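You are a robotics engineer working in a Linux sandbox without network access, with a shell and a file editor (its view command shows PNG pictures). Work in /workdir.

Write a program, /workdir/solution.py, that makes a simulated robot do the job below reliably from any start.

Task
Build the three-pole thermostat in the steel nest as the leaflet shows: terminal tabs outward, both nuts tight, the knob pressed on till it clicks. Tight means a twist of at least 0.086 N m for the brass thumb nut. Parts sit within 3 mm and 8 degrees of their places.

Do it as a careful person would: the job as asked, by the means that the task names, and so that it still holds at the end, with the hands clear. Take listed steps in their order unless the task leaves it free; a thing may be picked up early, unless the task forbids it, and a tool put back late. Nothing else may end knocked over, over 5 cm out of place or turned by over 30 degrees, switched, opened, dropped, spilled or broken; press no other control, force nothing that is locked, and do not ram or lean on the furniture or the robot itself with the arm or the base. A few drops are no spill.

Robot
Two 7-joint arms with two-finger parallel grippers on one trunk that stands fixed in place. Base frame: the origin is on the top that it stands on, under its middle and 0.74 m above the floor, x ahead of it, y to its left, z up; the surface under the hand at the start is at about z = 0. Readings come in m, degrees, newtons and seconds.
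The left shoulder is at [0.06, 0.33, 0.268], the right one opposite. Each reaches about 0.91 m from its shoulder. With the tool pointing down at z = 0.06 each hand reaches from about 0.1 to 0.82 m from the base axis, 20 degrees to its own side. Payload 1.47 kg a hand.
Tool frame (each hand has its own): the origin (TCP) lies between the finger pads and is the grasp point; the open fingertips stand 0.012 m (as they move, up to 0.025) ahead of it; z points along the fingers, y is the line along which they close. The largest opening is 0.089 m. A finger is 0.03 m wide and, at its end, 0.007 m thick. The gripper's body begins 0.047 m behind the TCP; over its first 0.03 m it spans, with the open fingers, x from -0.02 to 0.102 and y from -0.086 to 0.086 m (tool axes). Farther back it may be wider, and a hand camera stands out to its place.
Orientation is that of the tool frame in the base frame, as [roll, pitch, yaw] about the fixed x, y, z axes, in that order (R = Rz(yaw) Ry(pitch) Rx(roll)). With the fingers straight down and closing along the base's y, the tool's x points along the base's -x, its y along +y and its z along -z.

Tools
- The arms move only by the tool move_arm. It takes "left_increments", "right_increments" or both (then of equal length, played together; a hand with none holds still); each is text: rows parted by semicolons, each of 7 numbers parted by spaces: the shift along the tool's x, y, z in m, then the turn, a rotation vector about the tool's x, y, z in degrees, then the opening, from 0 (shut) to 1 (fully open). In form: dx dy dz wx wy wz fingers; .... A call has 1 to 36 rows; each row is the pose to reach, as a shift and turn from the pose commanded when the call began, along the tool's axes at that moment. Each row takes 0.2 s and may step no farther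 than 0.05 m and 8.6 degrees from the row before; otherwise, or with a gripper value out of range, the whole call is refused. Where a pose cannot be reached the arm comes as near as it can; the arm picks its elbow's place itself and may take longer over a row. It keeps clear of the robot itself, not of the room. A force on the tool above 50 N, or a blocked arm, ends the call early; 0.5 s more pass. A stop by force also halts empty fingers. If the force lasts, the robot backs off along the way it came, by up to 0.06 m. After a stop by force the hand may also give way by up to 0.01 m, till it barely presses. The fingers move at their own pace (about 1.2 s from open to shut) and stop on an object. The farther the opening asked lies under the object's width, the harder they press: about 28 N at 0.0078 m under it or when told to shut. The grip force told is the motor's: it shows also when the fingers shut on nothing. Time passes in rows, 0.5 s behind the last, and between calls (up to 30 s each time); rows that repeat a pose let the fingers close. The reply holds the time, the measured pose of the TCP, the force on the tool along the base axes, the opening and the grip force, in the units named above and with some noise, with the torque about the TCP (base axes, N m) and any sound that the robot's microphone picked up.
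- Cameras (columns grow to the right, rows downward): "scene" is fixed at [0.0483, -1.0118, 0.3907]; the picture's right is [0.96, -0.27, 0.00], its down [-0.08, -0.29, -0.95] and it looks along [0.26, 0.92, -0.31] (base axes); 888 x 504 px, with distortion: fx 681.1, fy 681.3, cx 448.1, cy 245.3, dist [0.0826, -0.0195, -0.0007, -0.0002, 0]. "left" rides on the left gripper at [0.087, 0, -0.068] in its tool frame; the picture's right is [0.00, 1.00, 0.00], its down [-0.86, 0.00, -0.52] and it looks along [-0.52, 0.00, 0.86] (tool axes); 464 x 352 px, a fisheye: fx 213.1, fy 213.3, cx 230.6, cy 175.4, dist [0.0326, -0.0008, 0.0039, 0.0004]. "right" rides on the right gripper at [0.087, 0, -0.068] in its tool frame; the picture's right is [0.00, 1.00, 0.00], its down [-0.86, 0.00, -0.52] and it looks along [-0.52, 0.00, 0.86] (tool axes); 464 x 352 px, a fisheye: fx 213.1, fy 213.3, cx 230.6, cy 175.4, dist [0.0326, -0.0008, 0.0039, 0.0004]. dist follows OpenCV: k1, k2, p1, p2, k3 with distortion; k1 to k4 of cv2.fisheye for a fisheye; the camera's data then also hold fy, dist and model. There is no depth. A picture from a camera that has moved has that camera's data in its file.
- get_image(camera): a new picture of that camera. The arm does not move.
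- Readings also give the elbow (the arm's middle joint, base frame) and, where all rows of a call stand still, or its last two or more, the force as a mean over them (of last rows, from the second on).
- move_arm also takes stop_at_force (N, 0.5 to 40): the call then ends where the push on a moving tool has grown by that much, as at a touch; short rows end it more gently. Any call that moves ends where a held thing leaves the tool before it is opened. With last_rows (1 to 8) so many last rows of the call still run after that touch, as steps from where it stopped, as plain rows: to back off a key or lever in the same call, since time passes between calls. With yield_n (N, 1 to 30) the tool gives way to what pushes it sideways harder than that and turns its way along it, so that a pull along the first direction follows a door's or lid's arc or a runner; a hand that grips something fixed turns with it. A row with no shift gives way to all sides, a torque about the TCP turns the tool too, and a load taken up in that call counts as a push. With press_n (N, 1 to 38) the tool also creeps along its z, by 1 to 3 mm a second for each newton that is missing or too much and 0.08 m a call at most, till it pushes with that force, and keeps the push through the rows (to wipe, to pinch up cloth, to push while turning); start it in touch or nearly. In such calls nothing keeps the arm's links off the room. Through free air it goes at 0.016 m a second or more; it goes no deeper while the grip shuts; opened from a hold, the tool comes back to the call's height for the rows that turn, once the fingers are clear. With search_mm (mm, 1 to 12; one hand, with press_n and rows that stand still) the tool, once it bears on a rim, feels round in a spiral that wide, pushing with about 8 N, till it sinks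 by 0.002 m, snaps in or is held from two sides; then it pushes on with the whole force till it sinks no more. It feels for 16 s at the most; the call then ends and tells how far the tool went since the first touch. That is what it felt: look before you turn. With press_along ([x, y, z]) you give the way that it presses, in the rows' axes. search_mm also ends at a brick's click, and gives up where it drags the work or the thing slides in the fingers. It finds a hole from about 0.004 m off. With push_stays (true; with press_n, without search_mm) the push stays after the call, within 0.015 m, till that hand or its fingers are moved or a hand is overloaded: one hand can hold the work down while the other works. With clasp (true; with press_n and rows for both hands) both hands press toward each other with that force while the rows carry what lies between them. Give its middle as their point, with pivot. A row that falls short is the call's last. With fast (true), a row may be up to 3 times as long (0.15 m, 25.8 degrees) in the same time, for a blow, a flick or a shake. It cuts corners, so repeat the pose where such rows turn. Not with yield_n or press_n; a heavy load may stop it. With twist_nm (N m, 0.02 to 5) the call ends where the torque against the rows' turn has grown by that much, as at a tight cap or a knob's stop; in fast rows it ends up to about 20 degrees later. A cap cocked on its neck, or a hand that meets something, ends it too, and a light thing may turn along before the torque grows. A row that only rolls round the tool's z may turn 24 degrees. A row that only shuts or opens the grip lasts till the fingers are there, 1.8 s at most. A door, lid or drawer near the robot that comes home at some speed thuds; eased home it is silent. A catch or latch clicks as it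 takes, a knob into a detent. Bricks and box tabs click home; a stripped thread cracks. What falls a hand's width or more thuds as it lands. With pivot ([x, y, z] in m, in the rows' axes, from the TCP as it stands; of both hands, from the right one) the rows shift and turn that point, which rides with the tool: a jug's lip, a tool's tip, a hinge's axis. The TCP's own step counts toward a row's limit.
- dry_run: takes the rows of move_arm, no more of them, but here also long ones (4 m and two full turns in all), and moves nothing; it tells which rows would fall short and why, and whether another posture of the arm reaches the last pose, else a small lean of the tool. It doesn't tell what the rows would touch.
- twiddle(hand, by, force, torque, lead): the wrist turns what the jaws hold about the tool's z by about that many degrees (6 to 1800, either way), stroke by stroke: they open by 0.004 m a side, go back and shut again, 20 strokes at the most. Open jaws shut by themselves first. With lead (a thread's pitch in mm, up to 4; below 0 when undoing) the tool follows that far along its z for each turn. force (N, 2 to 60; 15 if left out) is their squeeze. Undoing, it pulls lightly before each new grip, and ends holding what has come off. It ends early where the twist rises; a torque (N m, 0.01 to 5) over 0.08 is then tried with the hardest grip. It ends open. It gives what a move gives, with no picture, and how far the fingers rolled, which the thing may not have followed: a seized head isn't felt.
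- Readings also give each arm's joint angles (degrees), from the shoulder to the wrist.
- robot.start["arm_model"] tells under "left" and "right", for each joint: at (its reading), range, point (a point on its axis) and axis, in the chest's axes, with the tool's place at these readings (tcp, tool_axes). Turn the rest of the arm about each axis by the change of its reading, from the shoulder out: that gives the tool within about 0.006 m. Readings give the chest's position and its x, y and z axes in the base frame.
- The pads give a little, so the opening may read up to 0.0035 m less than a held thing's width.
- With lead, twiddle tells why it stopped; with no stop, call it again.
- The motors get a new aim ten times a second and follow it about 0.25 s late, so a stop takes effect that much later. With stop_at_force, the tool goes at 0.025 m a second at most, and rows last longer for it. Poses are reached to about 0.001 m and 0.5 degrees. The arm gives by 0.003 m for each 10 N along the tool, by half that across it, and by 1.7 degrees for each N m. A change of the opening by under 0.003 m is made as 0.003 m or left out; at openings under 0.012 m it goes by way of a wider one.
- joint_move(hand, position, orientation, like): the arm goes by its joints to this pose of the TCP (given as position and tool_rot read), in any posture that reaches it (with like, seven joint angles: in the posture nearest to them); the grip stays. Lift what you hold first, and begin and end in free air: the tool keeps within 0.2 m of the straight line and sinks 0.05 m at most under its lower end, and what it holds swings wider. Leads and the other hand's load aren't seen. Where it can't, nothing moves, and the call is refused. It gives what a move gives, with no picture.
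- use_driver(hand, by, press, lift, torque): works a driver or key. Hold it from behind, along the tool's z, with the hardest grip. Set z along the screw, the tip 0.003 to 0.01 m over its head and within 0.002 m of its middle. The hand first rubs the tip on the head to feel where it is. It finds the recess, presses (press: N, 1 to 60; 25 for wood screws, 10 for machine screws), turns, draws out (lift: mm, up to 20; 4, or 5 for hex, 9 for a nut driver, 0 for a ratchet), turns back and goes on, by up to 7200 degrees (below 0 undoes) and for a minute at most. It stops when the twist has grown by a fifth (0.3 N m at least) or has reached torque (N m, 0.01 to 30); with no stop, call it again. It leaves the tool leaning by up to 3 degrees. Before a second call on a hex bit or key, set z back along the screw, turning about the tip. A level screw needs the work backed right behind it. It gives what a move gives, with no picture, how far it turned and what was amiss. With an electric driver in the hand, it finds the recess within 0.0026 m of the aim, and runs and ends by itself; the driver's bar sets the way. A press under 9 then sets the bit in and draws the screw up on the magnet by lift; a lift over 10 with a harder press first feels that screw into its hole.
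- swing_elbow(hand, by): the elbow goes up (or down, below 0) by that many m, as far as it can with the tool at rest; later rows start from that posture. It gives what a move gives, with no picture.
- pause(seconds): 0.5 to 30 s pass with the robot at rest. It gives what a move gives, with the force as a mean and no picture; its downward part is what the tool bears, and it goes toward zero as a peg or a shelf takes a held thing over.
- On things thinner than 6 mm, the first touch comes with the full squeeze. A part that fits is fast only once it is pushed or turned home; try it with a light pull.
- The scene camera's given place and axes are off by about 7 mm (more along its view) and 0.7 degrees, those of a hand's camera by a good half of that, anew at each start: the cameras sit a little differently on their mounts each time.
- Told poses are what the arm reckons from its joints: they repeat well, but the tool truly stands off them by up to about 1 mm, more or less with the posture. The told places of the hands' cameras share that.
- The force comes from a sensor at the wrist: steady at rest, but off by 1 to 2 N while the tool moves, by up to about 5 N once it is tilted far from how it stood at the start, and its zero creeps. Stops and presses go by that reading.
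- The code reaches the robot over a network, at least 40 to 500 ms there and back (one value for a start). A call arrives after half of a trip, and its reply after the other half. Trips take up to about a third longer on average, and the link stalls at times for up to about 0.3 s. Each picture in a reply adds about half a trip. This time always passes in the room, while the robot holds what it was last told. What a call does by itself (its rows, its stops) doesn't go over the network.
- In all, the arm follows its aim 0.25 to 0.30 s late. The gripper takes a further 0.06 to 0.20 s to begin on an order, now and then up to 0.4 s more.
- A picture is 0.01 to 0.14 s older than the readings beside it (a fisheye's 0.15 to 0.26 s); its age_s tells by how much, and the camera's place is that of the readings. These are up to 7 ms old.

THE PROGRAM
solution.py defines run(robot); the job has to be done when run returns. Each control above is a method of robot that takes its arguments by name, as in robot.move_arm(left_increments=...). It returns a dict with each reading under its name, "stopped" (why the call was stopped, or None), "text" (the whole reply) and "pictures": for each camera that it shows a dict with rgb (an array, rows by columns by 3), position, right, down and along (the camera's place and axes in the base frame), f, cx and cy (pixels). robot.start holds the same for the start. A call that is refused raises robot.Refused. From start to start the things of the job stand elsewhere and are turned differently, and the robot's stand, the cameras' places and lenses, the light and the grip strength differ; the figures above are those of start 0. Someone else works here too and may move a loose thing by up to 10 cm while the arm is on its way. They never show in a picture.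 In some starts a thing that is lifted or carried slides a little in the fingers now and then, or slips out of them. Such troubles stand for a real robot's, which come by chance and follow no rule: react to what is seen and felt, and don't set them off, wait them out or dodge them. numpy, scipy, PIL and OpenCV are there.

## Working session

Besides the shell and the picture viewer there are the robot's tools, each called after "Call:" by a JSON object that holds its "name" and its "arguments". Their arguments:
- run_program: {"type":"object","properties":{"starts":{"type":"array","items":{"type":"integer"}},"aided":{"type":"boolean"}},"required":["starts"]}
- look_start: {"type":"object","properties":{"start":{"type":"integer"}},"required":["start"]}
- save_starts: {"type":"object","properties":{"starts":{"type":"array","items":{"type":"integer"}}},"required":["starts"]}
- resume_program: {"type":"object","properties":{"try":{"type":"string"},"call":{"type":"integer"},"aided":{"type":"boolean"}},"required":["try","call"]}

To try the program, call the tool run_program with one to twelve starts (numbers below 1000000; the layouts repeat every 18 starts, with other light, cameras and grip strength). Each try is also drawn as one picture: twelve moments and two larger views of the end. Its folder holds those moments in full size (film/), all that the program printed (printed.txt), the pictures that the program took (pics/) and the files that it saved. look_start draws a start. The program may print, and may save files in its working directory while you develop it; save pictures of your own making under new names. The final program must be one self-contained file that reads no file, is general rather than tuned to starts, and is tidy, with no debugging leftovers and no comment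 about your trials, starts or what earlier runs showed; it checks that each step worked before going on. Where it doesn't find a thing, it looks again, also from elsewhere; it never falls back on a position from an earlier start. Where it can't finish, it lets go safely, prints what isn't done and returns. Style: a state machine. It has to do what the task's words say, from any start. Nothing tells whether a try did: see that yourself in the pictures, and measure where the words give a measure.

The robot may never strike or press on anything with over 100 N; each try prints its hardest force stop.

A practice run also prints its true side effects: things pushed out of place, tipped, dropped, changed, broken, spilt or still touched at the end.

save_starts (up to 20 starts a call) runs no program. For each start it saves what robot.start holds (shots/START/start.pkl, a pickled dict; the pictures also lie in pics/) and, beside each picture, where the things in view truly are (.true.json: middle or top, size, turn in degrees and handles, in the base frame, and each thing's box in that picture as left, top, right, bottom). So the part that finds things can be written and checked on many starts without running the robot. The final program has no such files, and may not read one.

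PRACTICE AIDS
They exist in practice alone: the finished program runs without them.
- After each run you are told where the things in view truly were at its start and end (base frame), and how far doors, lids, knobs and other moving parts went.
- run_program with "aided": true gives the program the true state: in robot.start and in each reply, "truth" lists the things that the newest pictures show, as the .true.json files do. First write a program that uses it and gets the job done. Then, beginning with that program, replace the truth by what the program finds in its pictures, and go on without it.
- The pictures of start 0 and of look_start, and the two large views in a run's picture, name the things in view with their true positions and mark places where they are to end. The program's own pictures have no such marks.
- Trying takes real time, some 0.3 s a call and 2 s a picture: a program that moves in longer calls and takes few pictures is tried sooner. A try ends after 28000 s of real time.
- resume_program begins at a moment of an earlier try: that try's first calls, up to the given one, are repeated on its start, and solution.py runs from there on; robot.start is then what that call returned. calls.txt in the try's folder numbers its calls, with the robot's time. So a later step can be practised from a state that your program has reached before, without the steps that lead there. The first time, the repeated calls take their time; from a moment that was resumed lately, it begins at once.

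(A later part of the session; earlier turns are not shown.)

Call:
{"name": "run_program", "arguments": {"starts": [201,203,219,221,200,202,204,205,206,207,208,209]}}

```text
start 201: the program ran to its end; ended at 1114 s after 508 calls; force stops 0; side effects: none; picture: runs/040_start201/film.png
truly, at the start (base frame, m): ceramic switch body middle [0.839, -0.09, 0.036], turned 129.0 degrees; brass terminal middle [0.643, 0.054, 0.013], turned 166.0 degrees; brass terminal middle [0.6, 0.061, 0.013], turned 171.0 degrees; brass terminal middle [0.556, 0.069, 0.013], turned 176.0 degrees; brass terminal middle [0.635, 0.008, 0.013], turned 166.0 degrees; brass terminal middle [0.592, 0.016, 0.013], turned 171.0 degrees; brass terminal middle [0.548, 0.024, 0.013], turned 176.0 degrees; contact bridge middle [0.598, -0.128, 0.02], turned -147.0 degrees; contact bridge middle [0.56, -0.15, 0.02], turned -151.0 degrees; contact bridge middle [0.522, -0.172, 0.02], turned -155.0 degrees; pusher yoke middle [0.323, 0.164, 0.005], turned -68.0 degrees; sensor capsule middle [0.262, -0.113, 0.008], turned 92.0 degrees; spindle bracket middle [0.245, 0.0, 0.016], turned 6.0 degrees; brass thumb nut middle [0.135, 0.068, 0.005], turned 117.0 degrees; brass thumb nut middle [0.078, -0.217, 0.005], turned -53.0 degrees; dial knob middle [0.158, 0.237, 0.01], turned -149.0 degrees
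truly, at the end (base frame, m): ceramic switch body middle [0.4, -0.03, 0.048], turned 0.0 degrees; brass terminal middle [0.381, -0.054, 0.029], turned 1.0 degrees; brass terminal middle [0.419, -0.053, 0.029], turned 1.0 degrees; brass terminal middle [0.4, -0.054, 0.029], turned 0.0 degrees; brass terminal middle [0.419, -0.006, 0.029], turned -180.0 degrees; brass terminal middle [0.4, -0.006, 0.029], turned -180.0 degrees; brass terminal middle [0.381, -0.006, 0.029], turned -180.0 degrees; contact bridge middle [0.419, -0.029, 0.035], turned -180.0 degrees; contact bridge middle [0.381, -0.03, 0.035], turned -180.0 degrees; contact bridge middle [0.4, -0.03, 0.036], turned 180.0 degrees; pusher yoke middle [0.4, -0.03, 0.055], turned 0.0 degrees; sensor capsule middle [0.4, -0.032, 0.064], turned -180.0 degrees; spindle bracket middle [0.4, -0.029, 0.084], turned 0.0 degrees; brass thumb nut middle [0.365, -0.03, 0.081], turned 122.0 degrees; brass thumb nut middle [0.043, -0.168, 0.007], turned -101.0 degrees; dial knob middle [0.158, 0.237, 0.01], turned -149.0 degrees
grasp: the fingers did not get hold of the nut
carry: stopped (right hand): the held thing left the tool; the commanded pose is now the measured one
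inspect: no free way for the right hand
recover: stopped in row 3 (right hand): the arm was blocked (upper arm on something outside); the commanded pose is now the measured one
recover: stopped in row 2 (right hand): the arm was blocked (upper arm on something outside); the commanded pose is now the measured one
recover: stopped in row 2 (right hand): the arm was blocked (upper arm on something outside); the commanded pose is now the measured one
recover: stopped in row 2 (right hand): the arm was blocked (upper arm on something outside); the commanded pose is now the measured one
recover: stopped in row 2 (right hand): the arm was blocked (upper arm on something outside); the commanded pose is now the measured one
recover: stopped in row 2 (right hand): the arm was blocked (upper arm on something outside); the commanded pose is now the measured one
recover: stopped in row 2 (right hand): the arm was blocked (upper arm on something outside); the commanded pose is now the measured one
recover: stopped in row 2 (right hand): the arm was blocked (upper arm on something outside); the commanded pose is now the measured one
recover: stopped in row 3 (right hand): the arm was blocked (upper arm on something outside); the commanded pose is now the measured one
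recover: stopped in row 2 (right hand): the arm was blocked (upper arm on something outside); the commanded pose is now the measured one
recover: stopped in row 2 (right hand): the arm was blocked (upper arm on something outside); the commanded pose is now the measured one
recover: stopped in row 2 (right hand): the arm was blocked (upper arm on something outside); the commanded pose is now the measured one
recover: stopped in row 2 (right hand): the arm was blocked (upper arm on something outside); the commanded pose is now the measured one
recover: stopped in row 2 (right hand): the arm was blocked (upper arm on something outside); the commanded pose is now the measured one
recover: stopped in row 2 (right hand): the arm was blocked (upper arm on something outside); the commanded pose is now the measured one
recover: stopped in row 3 (right hand): the arm was blocked (upper arm on something outside); the commanded pose is now the measured one
Not done: nut 2, knob

start 203: the program ran to its end; ended at 1248 s after 524 calls; force stops 0; side effects: none; picture: runs/040_start203/film.png
truly, at the start (base frame, m): ceramic switch body middle [0.157, -0.187, 0.036], turned 30.0 degrees; brass terminal middle [0.267, -0.093, 0.013], turned 1.0 degrees; brass terminal middle [0.311, -0.089, 0.013], turned 6.0 degrees; brass terminal middle [0.356, -0.085, 0.013], turned 11.0 degrees; brass terminal middle [0.263, -0.047, 0.013], turned 1.0 degrees; brass terminal middle [0.307, -0.043, 0.013], turned 6.0 degrees; brass terminal middle [0.351, -0.039, 0.013], turned 11.0 degrees; contact bridge middle [0.249, 0.144, 0.02], turned 30.0 degrees; contact bridge middle [0.288, 0.165, 0.02], turned 26.0 degrees; contact bridge middle [0.327, 0.185, 0.02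], turned 22.0 degrees; pusher yoke middle [0.455, 0.124, 0.005], turned 65.0 degrees; sensor capsule middle [0.54, -0.114, 0.008], turned -56.0 degrees; spindle bracket middle [0.79, 0.02, 0.016], turned 52.0 degrees; brass thumb nut middle [0.79, -0.087, 0.005], turned -128.0 degrees; brass thumb nut middle [0.599, 0.034, 0.005], turned -89.0 degrees; dial knob middle [0.697, -0.135, 0.01], turned -13.0 degrees
truly, at the end (base frame, m): ceramic switch body middle [0.499, 0.03, 0.048], turned 0.0 degrees; brass terminal middle [0.481, 0.005, 0.029], turned 0.0 degrees; brass terminal middle [0.5, 0.006, 0.029], turned 0.0 degrees; brass terminal middle [0.519, 0.006, 0.029], turned 0.0 degrees; contact bridge middle [0.519, 0.03, 0.035], turned 0.0 degrees; contact bridge middle [0.5, 0.03, 0.036], turned 0.0 degrees; contact bridge middle [0.48, 0.029, 0.035], turned 1.0 degrees; pusher yoke middle [0.5, 0.029, 0.055], turned -180.0 degrees; sensor capsule middle [0.5, 0.032, 0.064], turned 0.0 degrees; spindle bracket middle [0.5, 0.029, 0.084], turned 0.0 degrees; brass thumb nut middle [0.464, 0.03, 0.081], turned -139.0 degrees; brass thumb nut middle [0.534, 0.03, 0.081], turned -97.0 degrees; dial knob middle [0.5, 0.029, 0.097], turned 2.0 degrees; bridge tray middle [0.288, 0.165, 0.007], turned 27.0 degrees; leaflet middle [0.618, 0.298, 0.133], turned 1.0 degrees
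The thermostat is built.

start 219: the program crashed; ended at 2299 s after 659 calls; force stops 0; side effects: none; picture: runs/040_start219/film.png
truly, at the start (base frame, m): ceramic switch body middle [0.839, -0.09, 0.036], turned 129.0 degrees; brass terminal middle [0.643, 0.054, 0.013], turned 166.0 degrees; brass terminal middle [0.6, 0.061, 0.013], turned 171.0 degrees; brass terminal middle [0.556, 0.069, 0.013], turned 176.0 degrees; brass terminal middle [0.635, 0.008, 0.013], turned 166.0 degrees; brass terminal middle [0.592, 0.016, 0.013], turned 171.0 degrees; brass terminal middle [0.548, 0.024, 0.013], turned 176.0 degrees; contact bridge middle [0.598, -0.128, 0.02], turned -147.0 degrees; contact bridge middle [0.56, -0.15, 0.02], turned -151.0 degrees; contact bridge middle [0.522, -0.172, 0.02], turned -155.0 degrees; pusher yoke middle [0.323, 0.164, 0.005], turned -68.0 degrees; sensor capsule middle [0.262, -0.113, 0.008], turned 92.0 degrees; spindle bracket middle [0.245, 0.0, 0.016], turned 6.0 degrees; brass thumb nut middle [0.135, 0.068, 0.005], turned 117.0 degrees; brass thumb nut middle [0.078, -0.217, 0.005], turned -53.0 degrees; dial knob middle [0.158, 0.237, 0.01], turned -149.0 degrees
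truly, at the end (base frame, m): ceramic switch body middle [0.4, -0.03, 0.048], turned -180.0 degrees; brass terminal middle [0.419, -0.006, 0.029], turned -180.0 degrees; brass terminal middle [0.381, -0.006, 0.029], turned 180.0 degrees; brass terminal middle [0.4, -0.006, 0.029], turned -180.0 degrees; brass terminal middle [0.42, -0.054, 0.029], turned 0.0 degrees; contact bridge middle [0.4, -0.03, 0.036], turned -180.0 degrees; contact bridge middle [0.381, -0.03, 0.035], turned -180.0 degrees; contact bridge middle [0.42, -0.029, 0.035], turned -180.0 degrees; pusher yoke middle [0.401, -0.03, 0.055], turned 0.0 degrees; sensor capsule middle [0.401, -0.032, 0.064], turned -179.0 degrees; spindle bracket middle [0.401, -0.03, 0.084], turned 0.0 degrees; brass thumb nut middle [0.365, -0.03, 0.081], turned 84.0 degrees; brass thumb nut middle [0.075, -0.224, 0.005], turned -59.0 degrees; dial knob middle [0.158, 0.237, 0.01], turned -149.0 degrees; leaflet middle [0.462, -0.376, 0.133], turned 180.0 degrees
grasp: the fingers did not get hold of the nut
grasp: the fingers did not get hold of the nut
grasp: the fingers did not get hold of the nut
approach: no free way for the right hand
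approach: no free way for the right hand
approach: no free way for the right hand
search: no free way for the right hand
search: no free way for the right hand
search: no free way for the right hand
search: no free way for the right hand
search: no free way for the right hand
Traceback (most recent call last):
  File "solution.py", line 2294, in run
    job.run(job.orient)
    ~~~~~~~^^^^^^^^^^^^
  File "solution.py", line 1872, in run
    state = state()
  File "solution.py", line 1949, in choose
    self.plan = bench.plan(self.step, crowding) or bench.plan(self.step, due)
                                                   ~~~~~~~~~~^^^^^^^^^^^^^^^^
  File "solution.py", line 1763, in plan
    plans = [plan for plan in plans if plan]
                              ^^^^^
  File "solution.py", line 1760, in <genexpr>
    for plans in ((self.plan_to_seat(step, thing) for thing in standing if thing.kind is step.kind),
                   ~~~~~~~~~~~~~~~~~^^^^^^^^^^^^^
  File "solution.py", line 1773, in plan_to_seat
    for plan, joints, space in self.picks(thing, [grip], (0,)):
                               ~~~~~~~~~~^^^^^^^^^^^^^^^^^^^^^
  File "solution.py", line 1751, in picks
    cost, joints = space.cost(tool, opening, max(60, thing.kind.height + 25 - grip.tip))
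                   ~~~~~~~~~~^^^^^^^^^^^^^^^^^^^^^^^^^^^^^^^^^^^^^^^^^^^^^^^^^^^^^^^^^^^
  File "solution.py", line 1223, in cost
    joints, cost = self.posture(tool)
                   ~~~~~~~~~~~~^^^^^^
  File "solution.py", line 1201, in posture
    guard()  #dev
    ~~~~~^^
  File "solution.py", line 162, in guard
    if DEV['file'] is not None and (time.time()-DEV['t0']>DEV.get('most',2700) or time.process_time()-DEV.get('cpu',0)>120): raise RuntimeError('practice time guard')
                                                                                                                             ^^^^^^^^^^^^^^^^^^^^^^^^^^^^^^^^^^^^^^^^^
RuntimeError: practice time guard

start 221: the program ran to its end; ended at 1422 s after 689 calls; force stops 0; side effects: none; picture: runs/040_start221/film.png
truly, at the start (base frame, m): ceramic switch body middle [0.157, -0.187, 0.036], turned 30.0 degrees; brass terminal middle [0.267, -0.093, 0.013], turned 1.0 degrees; brass terminal middle [0.311, -0.089, 0.013], turned 6.0 degrees; brass terminal middle [0.356, -0.085, 0.013], turned 11.0 degrees; brass terminal middle [0.263, -0.047, 0.013], turned 1.0 degrees; brass terminal middle [0.307, -0.043, 0.013], turned 6.0 degrees; brass terminal middle [0.351, -0.039, 0.013], turned 11.0 degrees; contact bridge middle [0.249, 0.144, 0.02], turned 30.0 degrees; contact bridge middle [0.288, 0.165, 0.02], turned 26.0 degrees; contact bridge middle [0.327, 0.185, 0.02], turned 22.0 degrees; pusher yoke middle [0.455, 0.124, 0.005], turned 65.0 degrees; sensor capsule middle [0.54, -0.114, 0.008], turned -56.0 degrees; spindle bracket middle [0.79, 0.02, 0.016], turned 52.0 degrees; brass thumb nut middle [0.79, -0.087, 0.005], turned -128.0 degrees; brass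 thumb nut middle [0.599, 0.034, 0.005], turned -89.0 degrees; dial knob middle [0.697, -0.135, 0.01], turned -13.0 degrees
truly, at the end (base frame, m): ceramic switch body middle [0.5, 0.03, 0.048], turned 0.0 degrees; brass terminal middle [0.519, 0.053, 0.029], turned 180.0 degrees; brass terminal middle [0.481, 0.053, 0.029], turned 180.0 degrees; brass terminal middle [0.519, 0.005, 0.029], turned 0.0 degrees; brass terminal middle [0.5, 0.053, 0.029], turned 180.0 degrees; brass terminal middle [0.481, 0.006, 0.029], turned 0.0 degrees; brass terminal middle [0.5, 0.005, 0.029], turned 0.0 degrees; contact bridge middle [0.519, 0.029, 0.035], turned 0.0 degrees; contact bridge middle [0.5, 0.029, 0.036], turned 0.0 degrees; contact bridge middle [0.481, 0.029, 0.035], turned 0.0 degrees; pusher yoke middle [0.501, 0.029, 0.055], turned 180.0 degrees; sensor capsule middle [0.5, 0.032, 0.064], turned 1.0 degrees; spindle bracket middle [0.659, 0.107, 0.011], turned 36.0 degrees; brass thumb nut middle [0.79, -0.087, 0.005], turned -128.0 degrees; brass thumb nut middle [0.599, 0.034, 0.005], turned -89.0 degrees; dial knob middle [0.697, -0.135, 0.01], turned -13.0 degrees
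grasp: the fingers did not get hold of the terminal
carry: stopped in row 6 (left hand): the held thing left the tool; the commanded pose is now the measured one
carry: stopped in row 9 (left hand): the held thing left the tool; the commanded pose is now the measured one
search: no free way for the left hand
search: no free way for the right hand
search: no free way for the right hand
search: no free way for the right hand
search: no free way for the left hand
Not done: bracket, nut 1, nut 2, knob

start 200: the program ran to its end; ended at 1246 s after 525 calls; force stops 0; side effects: none; picture: runs/040_start200/film.png
truly, at the start (base frame, m): ceramic switch body middle [0.266, 0.337, 0.036], turned 144.0 degrees; brass terminal middle [0.225, 0.053, 0.013], turned -89.0 degrees; brass terminal middle [0.229, 0.008, 0.013], turned -84.0 degrees; brass terminal middle [0.234, -0.036, 0.013], turned -79.0 degrees; brass terminal middle [0.271, 0.057, 0.013], turned -89.0 degrees; brass terminal middle [0.275, 0.013, 0.013], turned -84.0 degrees; brass terminal middle [0.279, -0.032, 0.013], turned -79.0 degrees; contact bridge middle [0.481, 0.132, 0.02], turned -74.0 degrees; contact bridge middle [0.491, 0.09, 0.02], turned -78.0 degrees; contact bridge middle [0.501, 0.047, 0.02], turned -82.0 degrees; pusher yoke middle [0.286, -0.297, 0.005], turned -143.0 degrees; sensor capsule middle [0.227, -0.144, 0.008], turned -88.0 degrees; spindle bracket middle [0.487, -0.315, 0.016], turned -40.0 degrees; brass thumb nut middle [0.436, -0.108, 0.005], turned 42.0 degrees; brass thumb nut middle [0.336, -0.18, 0.005], turned -59.0 degrees; dial knob middle [0.346, -0.414, 0.01], turned -52.0 degrees
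truly, at the end (base frame, m): ceramic switch body middle [0.38, -0.1, 0.048], turned 90.0 degrees; brass terminal middle [0.356, -0.081, 0.029], turned -90.0 degrees; brass terminal middle [0.404, -0.081, 0.029], turned 90.0 degrees; brass terminal middle [0.356, -0.1, 0.029], turned -89.0 degrees; brass terminal middle [0.404, -0.119, 0.029], turned 90.0 degrees; brass terminal middle [0.356, -0.119, 0.029], turned -89.0 degrees; brass terminal middle [0.404, -0.1, 0.029], turned 90.0 degrees; contact bridge middle [0.379, -0.119, 0.035], turned -90.0 degrees; contact bridge middle [0.379, -0.1, 0.036], turned -90.0 degrees; contact bridge middle [0.379, -0.081, 0.035], turned -90.0 degrees; pusher yoke middle [0.38, -0.101, 0.055], turned -89.0 degrees; sensor capsule middle [0.382, -0.101, 0.064], turned -90.0 degrees; spindle bracket middle [0.38, -0.101, 0.084], turned -90.0 degrees; brass thumb nut middle [0.38, -0.135, 0.081], turned 56.0 degrees; brass thumb nut middle [0.38, -0.065, 0.081], turned -52.0 degrees; dial knob middle [0.38, -0.101, 0.097], turned -8.0 degrees
The thermostat is built.

start 202: the program ran to its end; ended at 1447 s after 540 calls; force stops 0; side effects: none; picture: runs/040_start202/film.png
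truly, at the start (base frame, m): ceramic switch body middle [0.5, 0.165, 0.036], turned -30.0 degrees; brass terminal middle [0.318, 0.08, 0.013], turned -110.0 degrees; brass terminal middle [0.305, 0.037, 0.013], turned -105.0 degrees; brass terminal middle [0.293, -0.005, 0.013], turned -100.0 degrees; brass terminal middle [0.362, 0.067, 0.013], turned -110.0 degrees; brass terminal middle [0.35, 0.025, 0.013], turned -105.0 degrees; brass terminal middle [0.337, -0.018, 0.013], turned -100.0 degrees; contact bridge middle [0.484, -0.022, 0.02], turned -80.0 degrees; contact bridge middle [0.489, -0.066, 0.02], turned -84.0 degrees; contact bridge middle [0.494, -0.11, 0.02], turned -88.0 degrees; pusher yoke middle [0.466, -0.432, 0.005], turned -156.0 degrees; sensor capsule middle [0.405, -0.316, 0.008], turned 103.0 degrees; spindle bracket middle [0.233, -0.218, 0.016], turned 103.0 degrees; brass thumb nut middle [0.218, -0.341, 0.005], turned -149.0 degrees; dial knob middle [0.517, -0.241, 0.01], turned -172.0 degrees; terminal tray middle [0.328, 0.031, 0.007], turned -106.0 degrees
truly, at the end (base frame, m): ceramic switch body middle [0.38, -0.2, 0.048], turned -90.0 degrees; brass terminal middle [0.404, -0.2, 0.029], turned 91.0 degrees; brass terminal middle [0.356, -0.201, 0.029], turned -90.0 degrees; brass terminal middle [0.404, -0.219, 0.029], turned 90.0 degrees; brass terminal middle [0.356, -0.181, 0.029], turned -90.0 degrees; brass terminal middle [0.356, -0.22, 0.029], turned -90.0 degrees; contact bridge middle [0.38, -0.182, 0.035], turned -89.0 degrees; contact bridge middle [0.38, -0.219, 0.035], turned -91.0 degrees; contact bridge middle [0.38, -0.2, 0.036], turned -90.0 degrees; pusher yoke middle [0.379, -0.2, 0.055], turned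 -90.0 degrees; sensor capsule middle [0.381, -0.2, 0.064], turned -90.0 degrees; spindle bracket middle [0.379, -0.201, 0.084], turned 90.0 degrees; brass thumb nut middle [0.38, -0.165, 0.081], turned -179.0 degrees; brass thumb nut middle [0.38, -0.235, 0.081], turned 155.0 degrees; dial knob middle [0.379, -0.201, 0.097], turned 173.0 degrees
grasp: the fingers did not get hold of the terminal
The thermostat is built.

start 204: the program ran to its end; ended at 1219 s after 508 calls; force stops 0; side effects: none; picture: runs/040_start204/film.png
truly, at the start (base frame, m): ceramic switch body middle [0.474, -0.125, 0.036], turned 63.0 degrees; brass terminal middle [0.227, 0.11, 0.013], turned -131.0 degrees; brass terminal middle [0.2, 0.075, 0.013], turned -126.0 degrees; brass terminal middle [0.174, 0.039, 0.013], turned -121.0 degrees; brass terminal middle [0.264, 0.083, 0.013], turned -131.0 degrees; brass terminal middle [0.237, 0.047, 0.013], turned -126.0 degrees; brass terminal middle [0.21, 0.012, 0.013], turned -121.0 degrees; contact bridge middle [0.4, 0.075, 0.02], turned -65.0 degrees; contact bridge middle [0.416, 0.034, 0.02], turned -69.0 degrees; contact bridge middle [0.432, -0.007, 0.02], turned -73.0 degrees; pusher yoke middle [0.527, -0.571, 0.005], turned 1.0 degrees; sensor capsule middle [0.503, -0.392, 0.008], turned -79.0 degrees; spindle bracket middle [0.173, -0.442, 0.016], turned 24.0 degrees; brass thumb nut middle [0.396, -0.264, 0.005], turned -45.0 degrees; brass thumb nut middle [0.293, -0.371, 0.005], turned -34.0 degrees; dial knob middle [0.34, -0.311, 0.01], turned 10.0 degrees
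truly, at the end (base frame, m): ceramic switch body middle [0.38, -0.15, 0.048], turned 90.0 degrees; brass terminal middle [0.356, -0.131, 0.029], turned -90.0 degrees; brass terminal middle [0.356, -0.151, 0.029], turned -90.0 degrees; brass terminal middle [0.356, -0.169, 0.029], turned -90.0 degrees; contact bridge middle [0.379, -0.132, 0.035], turned -90.0 degrees; contact bridge middle [0.38, -0.169, 0.035], turned -90.0 degrees; contact bridge middle [0.379, -0.151, 0.036], turned -90.0 degrees; pusher yoke middle [0.38, -0.15, 0.055], turned 91.0 degrees; sensor capsule middle [0.382, -0.15, 0.064], turned -89.0 degrees; spindle bracket middle [0.38, -0.15, 0.084], turned 90.0 degrees; brass thumb nut middle [0.38, -0.185, 0.081], turned -8.0 degrees; brass thumb nut middle [0.38, -0.115, 0.081], turned -103.0 degrees; dial knob middle [0.38, -0.15, 0.097], turned -19.0 degrees
The thermostat is built.

start 205: the program ran to its end; ended at 1298 s after 479 calls; force stops 1, the hardest at 50 N; side effects: none; picture: runs/040_start205/film.png
truly, at the start (base frame, m): ceramic switch body middle [0.269, 0.3, 0.036], turned -129.0 degrees; brass terminal middle [0.209, 0.113, 0.013], turned -94.0 degrees; brass terminal middle [0.209, 0.069, 0.013], turned -89.0 degrees; brass terminal middle [0.209, 0.024, 0.013], turned -84.0 degrees; brass terminal middle [0.255, 0.114, 0.013], turned -94.0 degrees; brass terminal middle [0.255, 0.069, 0.013], turned -89.0 degrees; brass terminal middle [0.255, 0.025, 0.013], turned -84.0 degrees; contact bridge middle [0.435, 0.144, 0.02], turned -112.0 degrees; contact bridge middle [0.416, 0.104, 0.02], turned -116.0 degrees; contact bridge middle [0.397, 0.064, 0.02], turned -120.0 degrees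; pusher yoke middle [0.198, -0.129, 0.005], turned 25.0 degrees; sensor capsule middle [0.446, -0.113, 0.008], turned -22.0 degrees; spindle bracket middle [0.292, -0.257, 0.016], turned 87.0 degrees; brass thumb nut middle [0.305, -0.416, 0.005], turned 156.0 degrees; brass thumb nut middle [0.447, -0.429, 0.005], turned -69.0 degrees; dial knob middle [0.386, -0.277, 0.01], turned -109.0 degrees
truly, at the end (base frame, m): ceramic switch body middle [0.33, -0.1, 0.048], turned -90.0 degrees; brass terminal middle [0.354, -0.12, 0.029], turned 90.0 degrees; brass terminal middle [0.306, -0.082, 0.029], turned -90.0 degrees; brass terminal middle [0.306, -0.101, 0.029], turned -90.0 degrees; brass terminal middle [0.354, -0.1, 0.029], turned 90.0 degrees; brass terminal middle [0.306, -0.12, 0.029], turned -90.0 degrees; contact bridge middle [0.33, -0.12, 0.035], turned -89.0 degrees; contact bridge middle [0.33, -0.082, 0.035], turned -89.0 degrees; contact bridge middle [0.33, -0.1, 0.036], turned -90.0 degrees; pusher yoke middle [0.33, -0.101, 0.055], turned 91.0 degrees; sensor capsule middle [0.332, -0.102, 0.064], turned -90.0 degrees; spindle bracket middle [0.33, -0.101, 0.084], turned 90.0 degrees; brass thumb nut middle [0.33, -0.065, 0.081], turned 155.0 degrees; brass thumb nut middle [0.33, -0.135, 0.081], turned 41.0 degrees; dial knob middle [0.33, -0.101, 0.097], turned -124.0 degrees
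The thermostat is built.

start 206: the program ran to its end; ended at 1255 s after 515 calls; force stops 0; side effects: none; picture: runs/040_start206/film.png
truly, at the start (base frame, m): ceramic switch body middle [0.251, 0.313, 0.036], turned 69.0 degrees; brass terminal middle [0.223, 0.186, 0.013], turned -94.0 degrees; brass terminal middle [0.223, 0.142, 0.013], turned -89.0 degrees; brass terminal middle [0.223, 0.098, 0.013], turned -84.0 degrees; brass terminal middle [0.269, 0.186, 0.013], turned -94.0 degrees; brass terminal middle [0.269, 0.142, 0.013], turned -89.0 degrees; brass terminal middle [0.269, 0.098, 0.013], turned -84.0 degrees; contact bridge middle [0.465, 0.111, 0.02], turned -97.0 degrees; contact bridge middle [0.457, 0.068, 0.02], turned -101.0 degrees; contact bridge middle [0.449, 0.025, 0.02], turned -105.0 degrees; pusher yoke middle [0.193, -0.062, 0.005], turned -11.0 degrees; sensor capsule middle [0.44, -0.123, 0.008], turned 165.0 degrees; spindle bracket middle [0.078, -0.126, 0.016], turned -127.0 degrees; brass thumb nut middle [0.381, -0.47, 0.005], turned -69.0 degrees; brass thumb nut middle [0.281, -0.355, 0.005], turned -170.0 degrees; dial knob middle [0.386, -0.304, 0.01], turned -157.0 degrees
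truly, at the end (base frame, m): ceramic switch body middle [0.33, -0.1, 0.048], turned -90.0 degrees; brass terminal middle [0.354, -0.119, 0.029], turned 90.0 degrees; brass terminal middle [0.306, -0.082, 0.029], turned -90.0 degrees; brass terminal middle [0.306, -0.101, 0.029], turned -90.0 degrees; brass terminal middle [0.306, -0.12, 0.029], turned -90.0 degrees; brass terminal middle [0.354, -0.082, 0.029], turned 91.0 degrees; contact bridge middle [0.33, -0.082, 0.035], turned -90.0 degrees; contact bridge middle [0.33, -0.12, 0.035], turned -89.0 degrees; contact bridge middle [0.33, -0.1, 0.036], turned -90.0 degrees; pusher yoke middle [0.33, -0.1, 0.055], turned -90.0 degrees; sensor capsule middle [0.332, -0.101, 0.064], turned -88.0 degrees; spindle bracket middle [0.33, -0.1, 0.084], turned -90.0 degrees; brass thumb nut middle [0.33, -0.135, 0.081], turned 41.0 degrees; brass thumb nut middle [0.33, -0.065, 0.081], turned 102.0 degrees; dial knob middle [0.33, -0.1, 0.097], turned -158.0 degrees
carry: the left hand does not get there
carry: the left hand does not get there
The thermostat is built.

start 207: the program ran to its end; ended at 1519 s after 630 calls; force stops 0; side effects: none; picture: runs/040_start207/film.png
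truly, at the start (base frame, m): ceramic switch body middle [0.327, 0.418, 0.036], turned -55.0 degrees; brass terminal middle [0.261, 0.274, 0.013], turned -101.0 degrees; brass terminal middle [0.255, 0.23, 0.013], turned -96.0 degrees; brass terminal middle [0.25, 0.186, 0.013], turned -91.0 degrees; brass terminal middle [0.306, 0.268, 0.013], turned -101.0 degrees; brass terminal middle [0.301, 0.224, 0.013], turned -96.0 degrees; brass terminal middle [0.295, 0.18, 0.013], turned -91.0 degrees; contact bridge middle [0.582, 0.242, 0.02], turned -95.0 degrees; contact bridge middle [0.576, 0.199, 0.02], turned -99.0 degrees; contact bridge middle [0.57, 0.155, 0.02], turned -103.0 degrees; pusher yoke middle [0.258, 0.014, 0.005], turned 126.0 degrees; sensor capsule middle [0.35, -0.15, 0.008], turned -137.0 degrees; spindle bracket middle [0.521, -0.143, 0.016], turned 34.0 degrees; brass thumb nut middle [0.254, -0.341, 0.005], turned -17.0 degrees; brass thumb nut middle [0.442, -0.271, 0.005], turned 130.0 degrees; dial knob middle [0.377, 0.092, 0.01], turned 179.0 degrees
truly, at the end (base frame, m): ceramic switch body middle [0.38, 0.0, 0.048], turned -90.0 degrees; brass terminal middle [0.355, 0.019, 0.029], turned -90.0 degrees; brass terminal middle [0.356, 0.0, 0.029], turned -90.0 degrees; brass terminal middle [0.404, 0.0, 0.029], turned 90.0 degrees; brass terminal middle [0.404, 0.019, 0.029], turned 90.0 degrees; pusher yoke middle [0.379, 0.0, 0.055], turned 91.0 degrees; sensor capsule middle [0.381, 0.0, 0.064], turned -89.0 degrees; spindle bracket middle [0.379, 0.0, 0.084], turned 90.0 degrees; brass thumb nut middle [0.38, 0.035, 0.081], turned -125.0 degrees; brass thumb nut middle [0.379, -0.035, 0.081], turned 148.0 degrees; dial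 knob middle [0.379, 0.0, 0.097], turned 179.0 degrees; terminal tray middle [0.278, 0.227, 0.007], turned -97.0 degrees
carry: stopped in row 10 (left hand): the held thing left the tool; the commanded pose is now the measured one
carry: stopped in row 11 (right hand): the held thing left the tool; the commanded pose is now the measured one
The thermostat is built.

start 208: the program ran to its end; ended at 1399 s after 564 calls; force stops 0; side effects: none; picture: runs/040_start208/film.png
truly, at the start (base frame, m): ceramic switch body middle [0.261, 0.398, 0.036], turned 5.0 degrees; brass terminal middle [0.187, 0.227, 0.013], turned -124.0 degrees; brass terminal middle [0.164, 0.189, 0.013], turned -119.0 degrees; brass terminal middle [0.142, 0.15, 0.013], turned -114.0 degrees; brass terminal middle [0.226, 0.204, 0.013], turned -124.0 degrees; brass terminal middle [0.204, 0.165, 0.013], turned -119.0 degrees; brass terminal middle [0.182, 0.127, 0.013], turned -114.0 degrees; contact bridge middle [0.406, 0.295, 0.02], turned -86.0 degrees; contact bridge middle [0.406, 0.251, 0.02], turned -90.0 degrees; contact bridge middle [0.407, 0.207, 0.02], turned -94.0 degrees; pusher yoke middle [0.411, 0.066, 0.005], turned 161.0 degrees; sensor capsule middle [0.346, -0.15, 0.008], turned -18.0 degrees; spindle bracket middle [0.267, -0.444, 0.016], turned 98.0 degrees; brass thumb nut middle [0.363, -0.259, 0.005], turned -142.0 degrees; brass thumb nut middle [0.447, -0.159, 0.005], turned -44.0 degrees; dial knob middle [0.214, -0.201, 0.01], turned 20.0 degrees
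truly, at the end (base frame, m): ceramic switch body middle [0.33, 0.0, 0.048], turned 91.0 degrees; brass terminal middle [0.306, 0.0, 0.029], turned -89.0 degrees; brass terminal middle [0.354, 0.0, 0.029], turned 91.0 degrees; brass terminal middle [0.306, -0.019, 0.029], turned -89.0 degrees; brass terminal middle [0.354, -0.019, 0.029], turned 91.0 degrees; brass terminal middle [0.306, 0.019, 0.029], turned -89.0 degrees; brass terminal middle [0.354, 0.019, 0.029], turned 90.0 degrees; contact bridge middle [0.33, -0.019, 0.035], turned -90.0 degrees; contact bridge middle [0.33, 0.0, 0.036], turned -89.0 degrees; pusher yoke middle [0.33, 0.0, 0.055], turned 91.0 degrees; sensor capsule middle [0.332, 0.0, 0.064], turned -88.0 degrees; spindle bracket middle [0.33, 0.0, 0.084], turned 90.0 degrees; brass thumb nut middle [0.33, 0.035, 0.081], turned -63.0 degrees; brass thumb nut middle [0.33, -0.035, 0.081], turned -32.0 degrees; dial knob middle [0.33, 0.0, 0.097], turned 49.0 degrees; bridge tray middle [0.406, 0.251, 0.007], turned -89.0 degrees
carry: stopped in row 7 (right hand): the held thing left the tool; the commanded pose is now the measured one
The thermostat is built.

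start 209: the program ran to its end; ended at 1220 s after 511 calls; force stops 0; side effects: none; picture: runs/040_start209/film.png
truly, at the start (base frame, m): ceramic switch body middle [0.271, 0.311, 0.036], turned 81.0 degrees; brass terminal middle [0.143, 0.109, 0.013], turned -86.0 degrees; brass terminal middle [0.149, 0.065, 0.013], turned -81.0 degrees; brass terminal middle [0.155, 0.021, 0.013], turned -76.0 degrees; brass terminal middle [0.188, 0.115, 0.013], turned -86.0 degrees; brass terminal middle [0.194, 0.071, 0.013], turned -81.0 degrees; brass terminal middle [0.2, 0.027, 0.013], turned -76.0 degrees; contact bridge middle [0.419, 0.173, 0.02], turned -113.0 degrees; contact bridge middle [0.4, 0.134, 0.02], turned -117.0 degrees; contact bridge middle [0.38, 0.094, 0.02], turned -121.0 degrees; pusher yoke middle [0.162, -0.066, 0.005], turned -22.0 degrees; sensor capsule middle [0.483, -0.415, 0.008], turned -137.0 degrees; spindle bracket middle [0.431, -0.085, 0.016], turned -3.0 degrees; brass thumb nut middle [0.418, -0.163, 0.005], turned -73.0 degrees; brass thumb nut middle [0.154, -0.455, 0.005], turned 43.0 degrees; dial knob middle [0.235, -0.154, 0.01], turned 51.0 degrees
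truly, at the end (base frame, m): ceramic switch body middle [0.33, -0.05, 0.048], turned 90.0 degrees; brass terminal middle [0.306, -0.05, 0.029], turned -89.0 degrees; brass terminal middle [0.305, -0.03, 0.029], turned -91.0 degrees; brass terminal middle [0.354, -0.03, 0.029], turned 89.0 degrees; brass terminal middle [0.354, -0.068, 0.029], turned 90.0 degrees; brass terminal middle [0.306, -0.069, 0.029], turned -90.0 degrees; contact bridge middle [0.329, -0.03, 0.035], turned -90.0 degrees; contact bridge middle [0.33, -0.068, 0.035], turned -90.0 degrees; contact bridge middle [0.33, -0.049, 0.036], turned -89.0 degrees; pusher yoke middle [0.33, -0.05, 0.055], turned -90.0 degrees; sensor capsule middle [0.332, -0.05, 0.064], turned -89.0 degrees; spindle bracket middle [0.33, -0.05, 0.084], turned 90.0 degrees; brass thumb nut middle [0.33, -0.085, 0.081], turned -69.0 degrees; brass thumb nut middle [0.33, -0.015, 0.081], turned -165.0 degrees; dial knob middle [0.33, -0.05, 0.097], turned 66.0 degrees
The thermostat is built.
```

```bash
cd /workdir; r=runs/040_start201; a=$(grep -m1 "== choose nut 2" $r/log.txt | awk '{print $1}'); awk -v a=$a '$1>=a' $r/log.txt | grep -v "picture\|== recover\|TROUBLE stopped\|^ *[0-9]* *[0-9.]* [a-z]*(" | sed 's/  */ /g; s/the commanded pose is now the measured one//' | cut -c1-220 | head -52
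```

```text
 429 942.7 register [-0.19 1.48 0.93 -0.15 -0.25 -0.17] 0.81 499 base [ 0.07 -0.09 -0.03 -0. -0. 0.28] 0.88 131
 429 942.7 seated [ 0.19 -0.12 0.54 0.02 -0.1 0. ] 0.97 61
 429 942.7 == go_on nut 1
 429 942.7 == choose nut 2
 429 942.7 == search nut 2
 429 942.7 search [155.37 85.18 8. ] 160 True
 429 942.7 route right [365. -31. 159.] [155. 85. 168.] [ 76. -4. 2. 132. 0. 52. 10.]
 432 948.5 posture off by [-37. -1. 37. 0. 4. 0. -3.] (0.7992590217832097, 0.3000000000000006)
 433 950.0 jm off [-12. -0. 11. 0. 1. 0. -1.]
 434 950.0 suspects []
 434 950.0 == choose nut 2
 434 950.0 == search nut 2
 434 950.0 search [ 75.95 -35.2 8. ] 160 True
 434 950.0 route right [155. 85. 168.] [ 340. -330. 300.] [ -0. -40. 0. 139. 0. 80. 0.]
 437 956.6 route left [240. 544. 300.] [ 76. -35. 168.] [ 89. -16. -2. 144. -1. 52. 42.]
 443 967.8 suspects []
 443 967.8 == choose nut 2
 443 967.8 == approach nut 2
 443 967.8 plan right nut(80,-218,0|0.89) (16, 2.5, 0.0, 8) 30 cost 147.73 None [275.56 45.77 0. 0. 0. -45. ] leans 45.00 45.00
 443 967.8 route left [ 76. -35. 168.] [240. 544. 300.] [-50. -40. -0. 139. -0. 80. 0.]
 447 996.1 elbow 21.12 [ 16. -42. -30. 139. -20. 79. 28.]
 448 997.3 ~ swing_elbow {'by': 0.021122062955829052} z 277.0 F [0.3, 0.1, -1.1] w 88.8 []
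 448 997.3 elbow now None [ -3. -37. -15. 140. -9. 76. 18.] (0.43711079768341876, 0.09248399913971822)
 449 999.6 elbow 16.87 [-17. -45. -23. 139. -16. 83. 18.]
 450 1000.7 ~ swing_elbow {'by': 0.016865557978735127} z 300.1 F [0.3, 0.2, -0.8] w 88.8 []
 450 1000.7 elbow now None [-35. -41. -11. 139. -7. 81. 8.] (0.14059299350679594, 0.19382745496177878)
 450 1000.7 route right [ 340. -330. 300.] [ 85. -201. 80.] [ -4. -62. 87. 153. 41. 98. 135.]
 452 1006.8 q [ -1. -53. 58. 149. 27. 91. 94.]
 454 1008.4 shown nut(79,-217,0|0.97) (0.95, 1.0, 38)
 454 1008.4 == grasp nut 2
 457 1031.6 near 7 move_arm right [ -7. -67. 98. 154. 51. 96. 132.]
 457 1031.6 ~ move_arm {'stop_at_force': 9} z 31.8 F [0.0, -0.5, -0.2] w 29.6 []
 458 1033.4 near 7 move_arm right [ -7. -67. 98. 154. 51. 96. 132.]
 458 1033.4 width 15.90 tool off [-0.19 0.03 -0.17 0.1 -0.1 0. ]
 458 1033.4 == carry nut 2
 458 1033.4 route right [ 81. -208. 167.] [284. 51. 132.] [ 9. 54. 61. 87. -17. 101. -135.]
 459 1036.6 q [ 20. -24. 60. 158. 16. 83. 164.]
 459 1036.6 ~ move_arm {} z 99.5 F [-0.4, -0.6, -0.4] w 15.9 ["right hand out of reach, approached as far as the arm can: row 5 (row 5: the arm would meet the robot's body; short by 0.007 m and 0.0 degrees)"]
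 460 1039.1 ~ joint_move {} z 200.6 F [-0.4, -0.2, -0.2] w 0.0 ['stopped (right hand): the held thing left the tool; ']
 463 1044.0 == survey nut 2
 464 1044.0 suspects []
 464 1044.0 == choose nut 2
 464 1044.0 == approach nut 2
 464 1044.0 plan right nut(43,-169,0|0.88) (16, 2.5, 0.0, 0.0) 30 cost 61.45 None [275.56 45.77 0. -0. 0. 0. ] leans -30.00 -30.00
 464 1044.0 route right [ 85. -151. 210.] [ 45. -167. 81.] [ 76. -25. 0. 167. 17. 64. 20.]
 467 1063.2 shown nut(41,-171,0|0.85) (0.98, 0.64, 39)
 467 1063.2 == inspect nut 2
 467 1063.2 route right [ 45. -167. 81.] [ 52. -151. 68.] [ 84. -26. 0. 170. 10. 55. 17.]
 470 1067.6 TROUBLE no free way for the right hand
 472 1072.3 near -11 move_arm right [ 81. -34. 2. 167. 10. 66. 18.]
 472 1072.3 ~ move_arm {} z 108.9 F [-0.2, -0.3, -0.7] w 88.8 ['the right upper arm leant on something, up to 35 N', 'stopped in row 3 (right hand): the arm was blocked (upper arm on something outside); ']
 473 1073.5 near -11 move_arm right [ 81. -34. 2. 167. 10. 66. 18.]
```

```bash
cd /workdir; r=runs/040_start219; a=$(grep -m1 "== choose nut 2" $r/log.txt | awk '{print $1}'); awk -v a=$a '$1>=a' $r/log.txt | grep " plan \|width\|TROUBLE\|near \|leant\|shown\|stop_at" | sed 's/  */ /g; s/the commanded pose is now the measured one//' | cut -c1-200 | head -44; grep picture $r/log.txt | awk 'NR%12==0{printf "%s:%s/%s ",$1,$6,$8}'
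```

```text
 434 1092.2 plan right nut(80,-217,0|0.98) (16, 2.5, 0.0, 0.0) 30 cost 102.82 None [288.01 48.79 0. -0. -0. -45. ] leans 45.00 45.00
 439 1123.9 shown nut(78,-218,-0|1.00) (1.0, 1.0, 38)
 442 1148.8 ~ move_arm {'stop_at_force': 9} z 31.4 F [0.4, 1.2, -1.9] w 30.0 []
 443 1150.9 width 0.00 tool off [-0.18 -0.08 0.4 -0.07 0. 0.07]
 443 1150.9 TROUBLE the fingers did not get hold of the nut
 447 1156.3 plan right nut(77,-220,-0|1.00) (16, 2.5, 0.0, 8) 30 cost 118.84 None [288.01 48.79 0. 0. -0. 45. ] leans 45.00 45.00
 449 1177.4 shown nut(77,-220,-0|1.00) (1.0, 1.0, 38)
 452 1202.5 ~ move_arm {'stop_at_force': 9} z 31.9 F [0.3, 0.9, -1.6] w 29.6 []
 453 1204.7 width 0.00 tool off [ 0.61 -0.1 0.06 -0.2 -0.1 -0. ]
 453 1204.7 TROUBLE the fingers did not get hold of the nut
 457 1210.5 plan right nut(75,-222,-0|1.00) (16, 2.5, 0.0, 8) 30 cost 119.79 None [288.01 48.79 0. 0. -0. -45. ] leans 45.00 45.00
 459 1231.6 shown nut(75,-222,0|1.00) (1.0, 1.0, 39)
 462 1257.7 ~ move_arm {'stop_at_force': 9} z 32.3 F [0.2, 1.3, -2.2] w 30.0 []
 463 1259.9 width 0.00 tool off [ 0.44 -0.2 -0.54 -0.17 -0.1 0.07]
 463 1259.9 TROUBLE the fingers did not get hold of the nut
 469 1287.1 plan right nut(-247,-299,0|0.71) (16, 2.5, 0.0, -0.0) 30 cost 71.30 90.00 [436.07 -30.13 76.01 0. 0. -90.18] leans -0.00 0.00
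 469 1287.1 TROUBLE no free way for the right hand
 473 1308.8 plan right nut(-247,-299,0|0.71) (16, 2.5, 0.0, 0.0) 30 cost 82.70 75.00 [ 436.07 -30.13 76.01 0. 0. -105.18] leans 0.00 -0.00
 473 1308.8 TROUBLE no free way for the right hand
 477 1331.9 plan right nut(-247,-299,0|0.71) (16, 2.5, 0.0, 0.0) 30 cost 83.44 90.00 [436.07 -30.13 76.01 0. 0. -90.18] leans 0.00 -0.00
 477 1331.9 TROUBLE no free way for the right hand
 502 1456.7 TROUBLE no free way for the right hand
 613 2053.3 TROUBLE no free way for the right hand
 629 2121.0 TROUBLE no free way for the right hand
 634 2167.0 near 7 joint_move right [ 28. -49. 22. 154. 24. 92. -46.]
 638 2173.4 TROUBLE no free way for the right hand
 654 2275.0 TROUBLE no free way for the right hand
54:178/29 159:470/56 257:694/69 353:896/81 447:1382/134 506:1802/359 573:2227/591 645:2606/817 
```

```bash
cd /workdir/dev; wc -l *.py; ls /workdir; ls /workdir/old | tail -5
```

```text
   211 arm.py
    27 base.py
    40 base2.py
   436 bench.py
    19 build.py
    19 dbg.py
    45 devlog.py
    28 dropdata.py
   120 exp1.py
    24 exp2.py
    23 exp3.py
    48 exph.py
    31 f1.py
    38 f2.py
    49 f3.py
    43 f4.py
    15 f5.py
    53 fake.py
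   309 find.py
    81 fitgeo.py
    38 geo.py
   454 job.py
   140 kin.py
    14 kinds.py
    15 mont.py
   125 parts.py
   145 space.py
   107 steps.py
    25 tany.py
    17 tdet.py
    46 tools.py
    20 tori.py
    20 tpatch.py
     8 tpinch.py
    37 tright.py
    15 truth.py
    40 tstray.py
   307 vis.py
    56 xdrop.py
    26 xelb.py
    39 xnut.py
    45 xrec.py
    29 xself.py
     6 xshort.py
    14 xstart.py
  3447 total
dev
old
pics
runs
shots
solution.py
start0
v024
v027
v029
v031
v040
```

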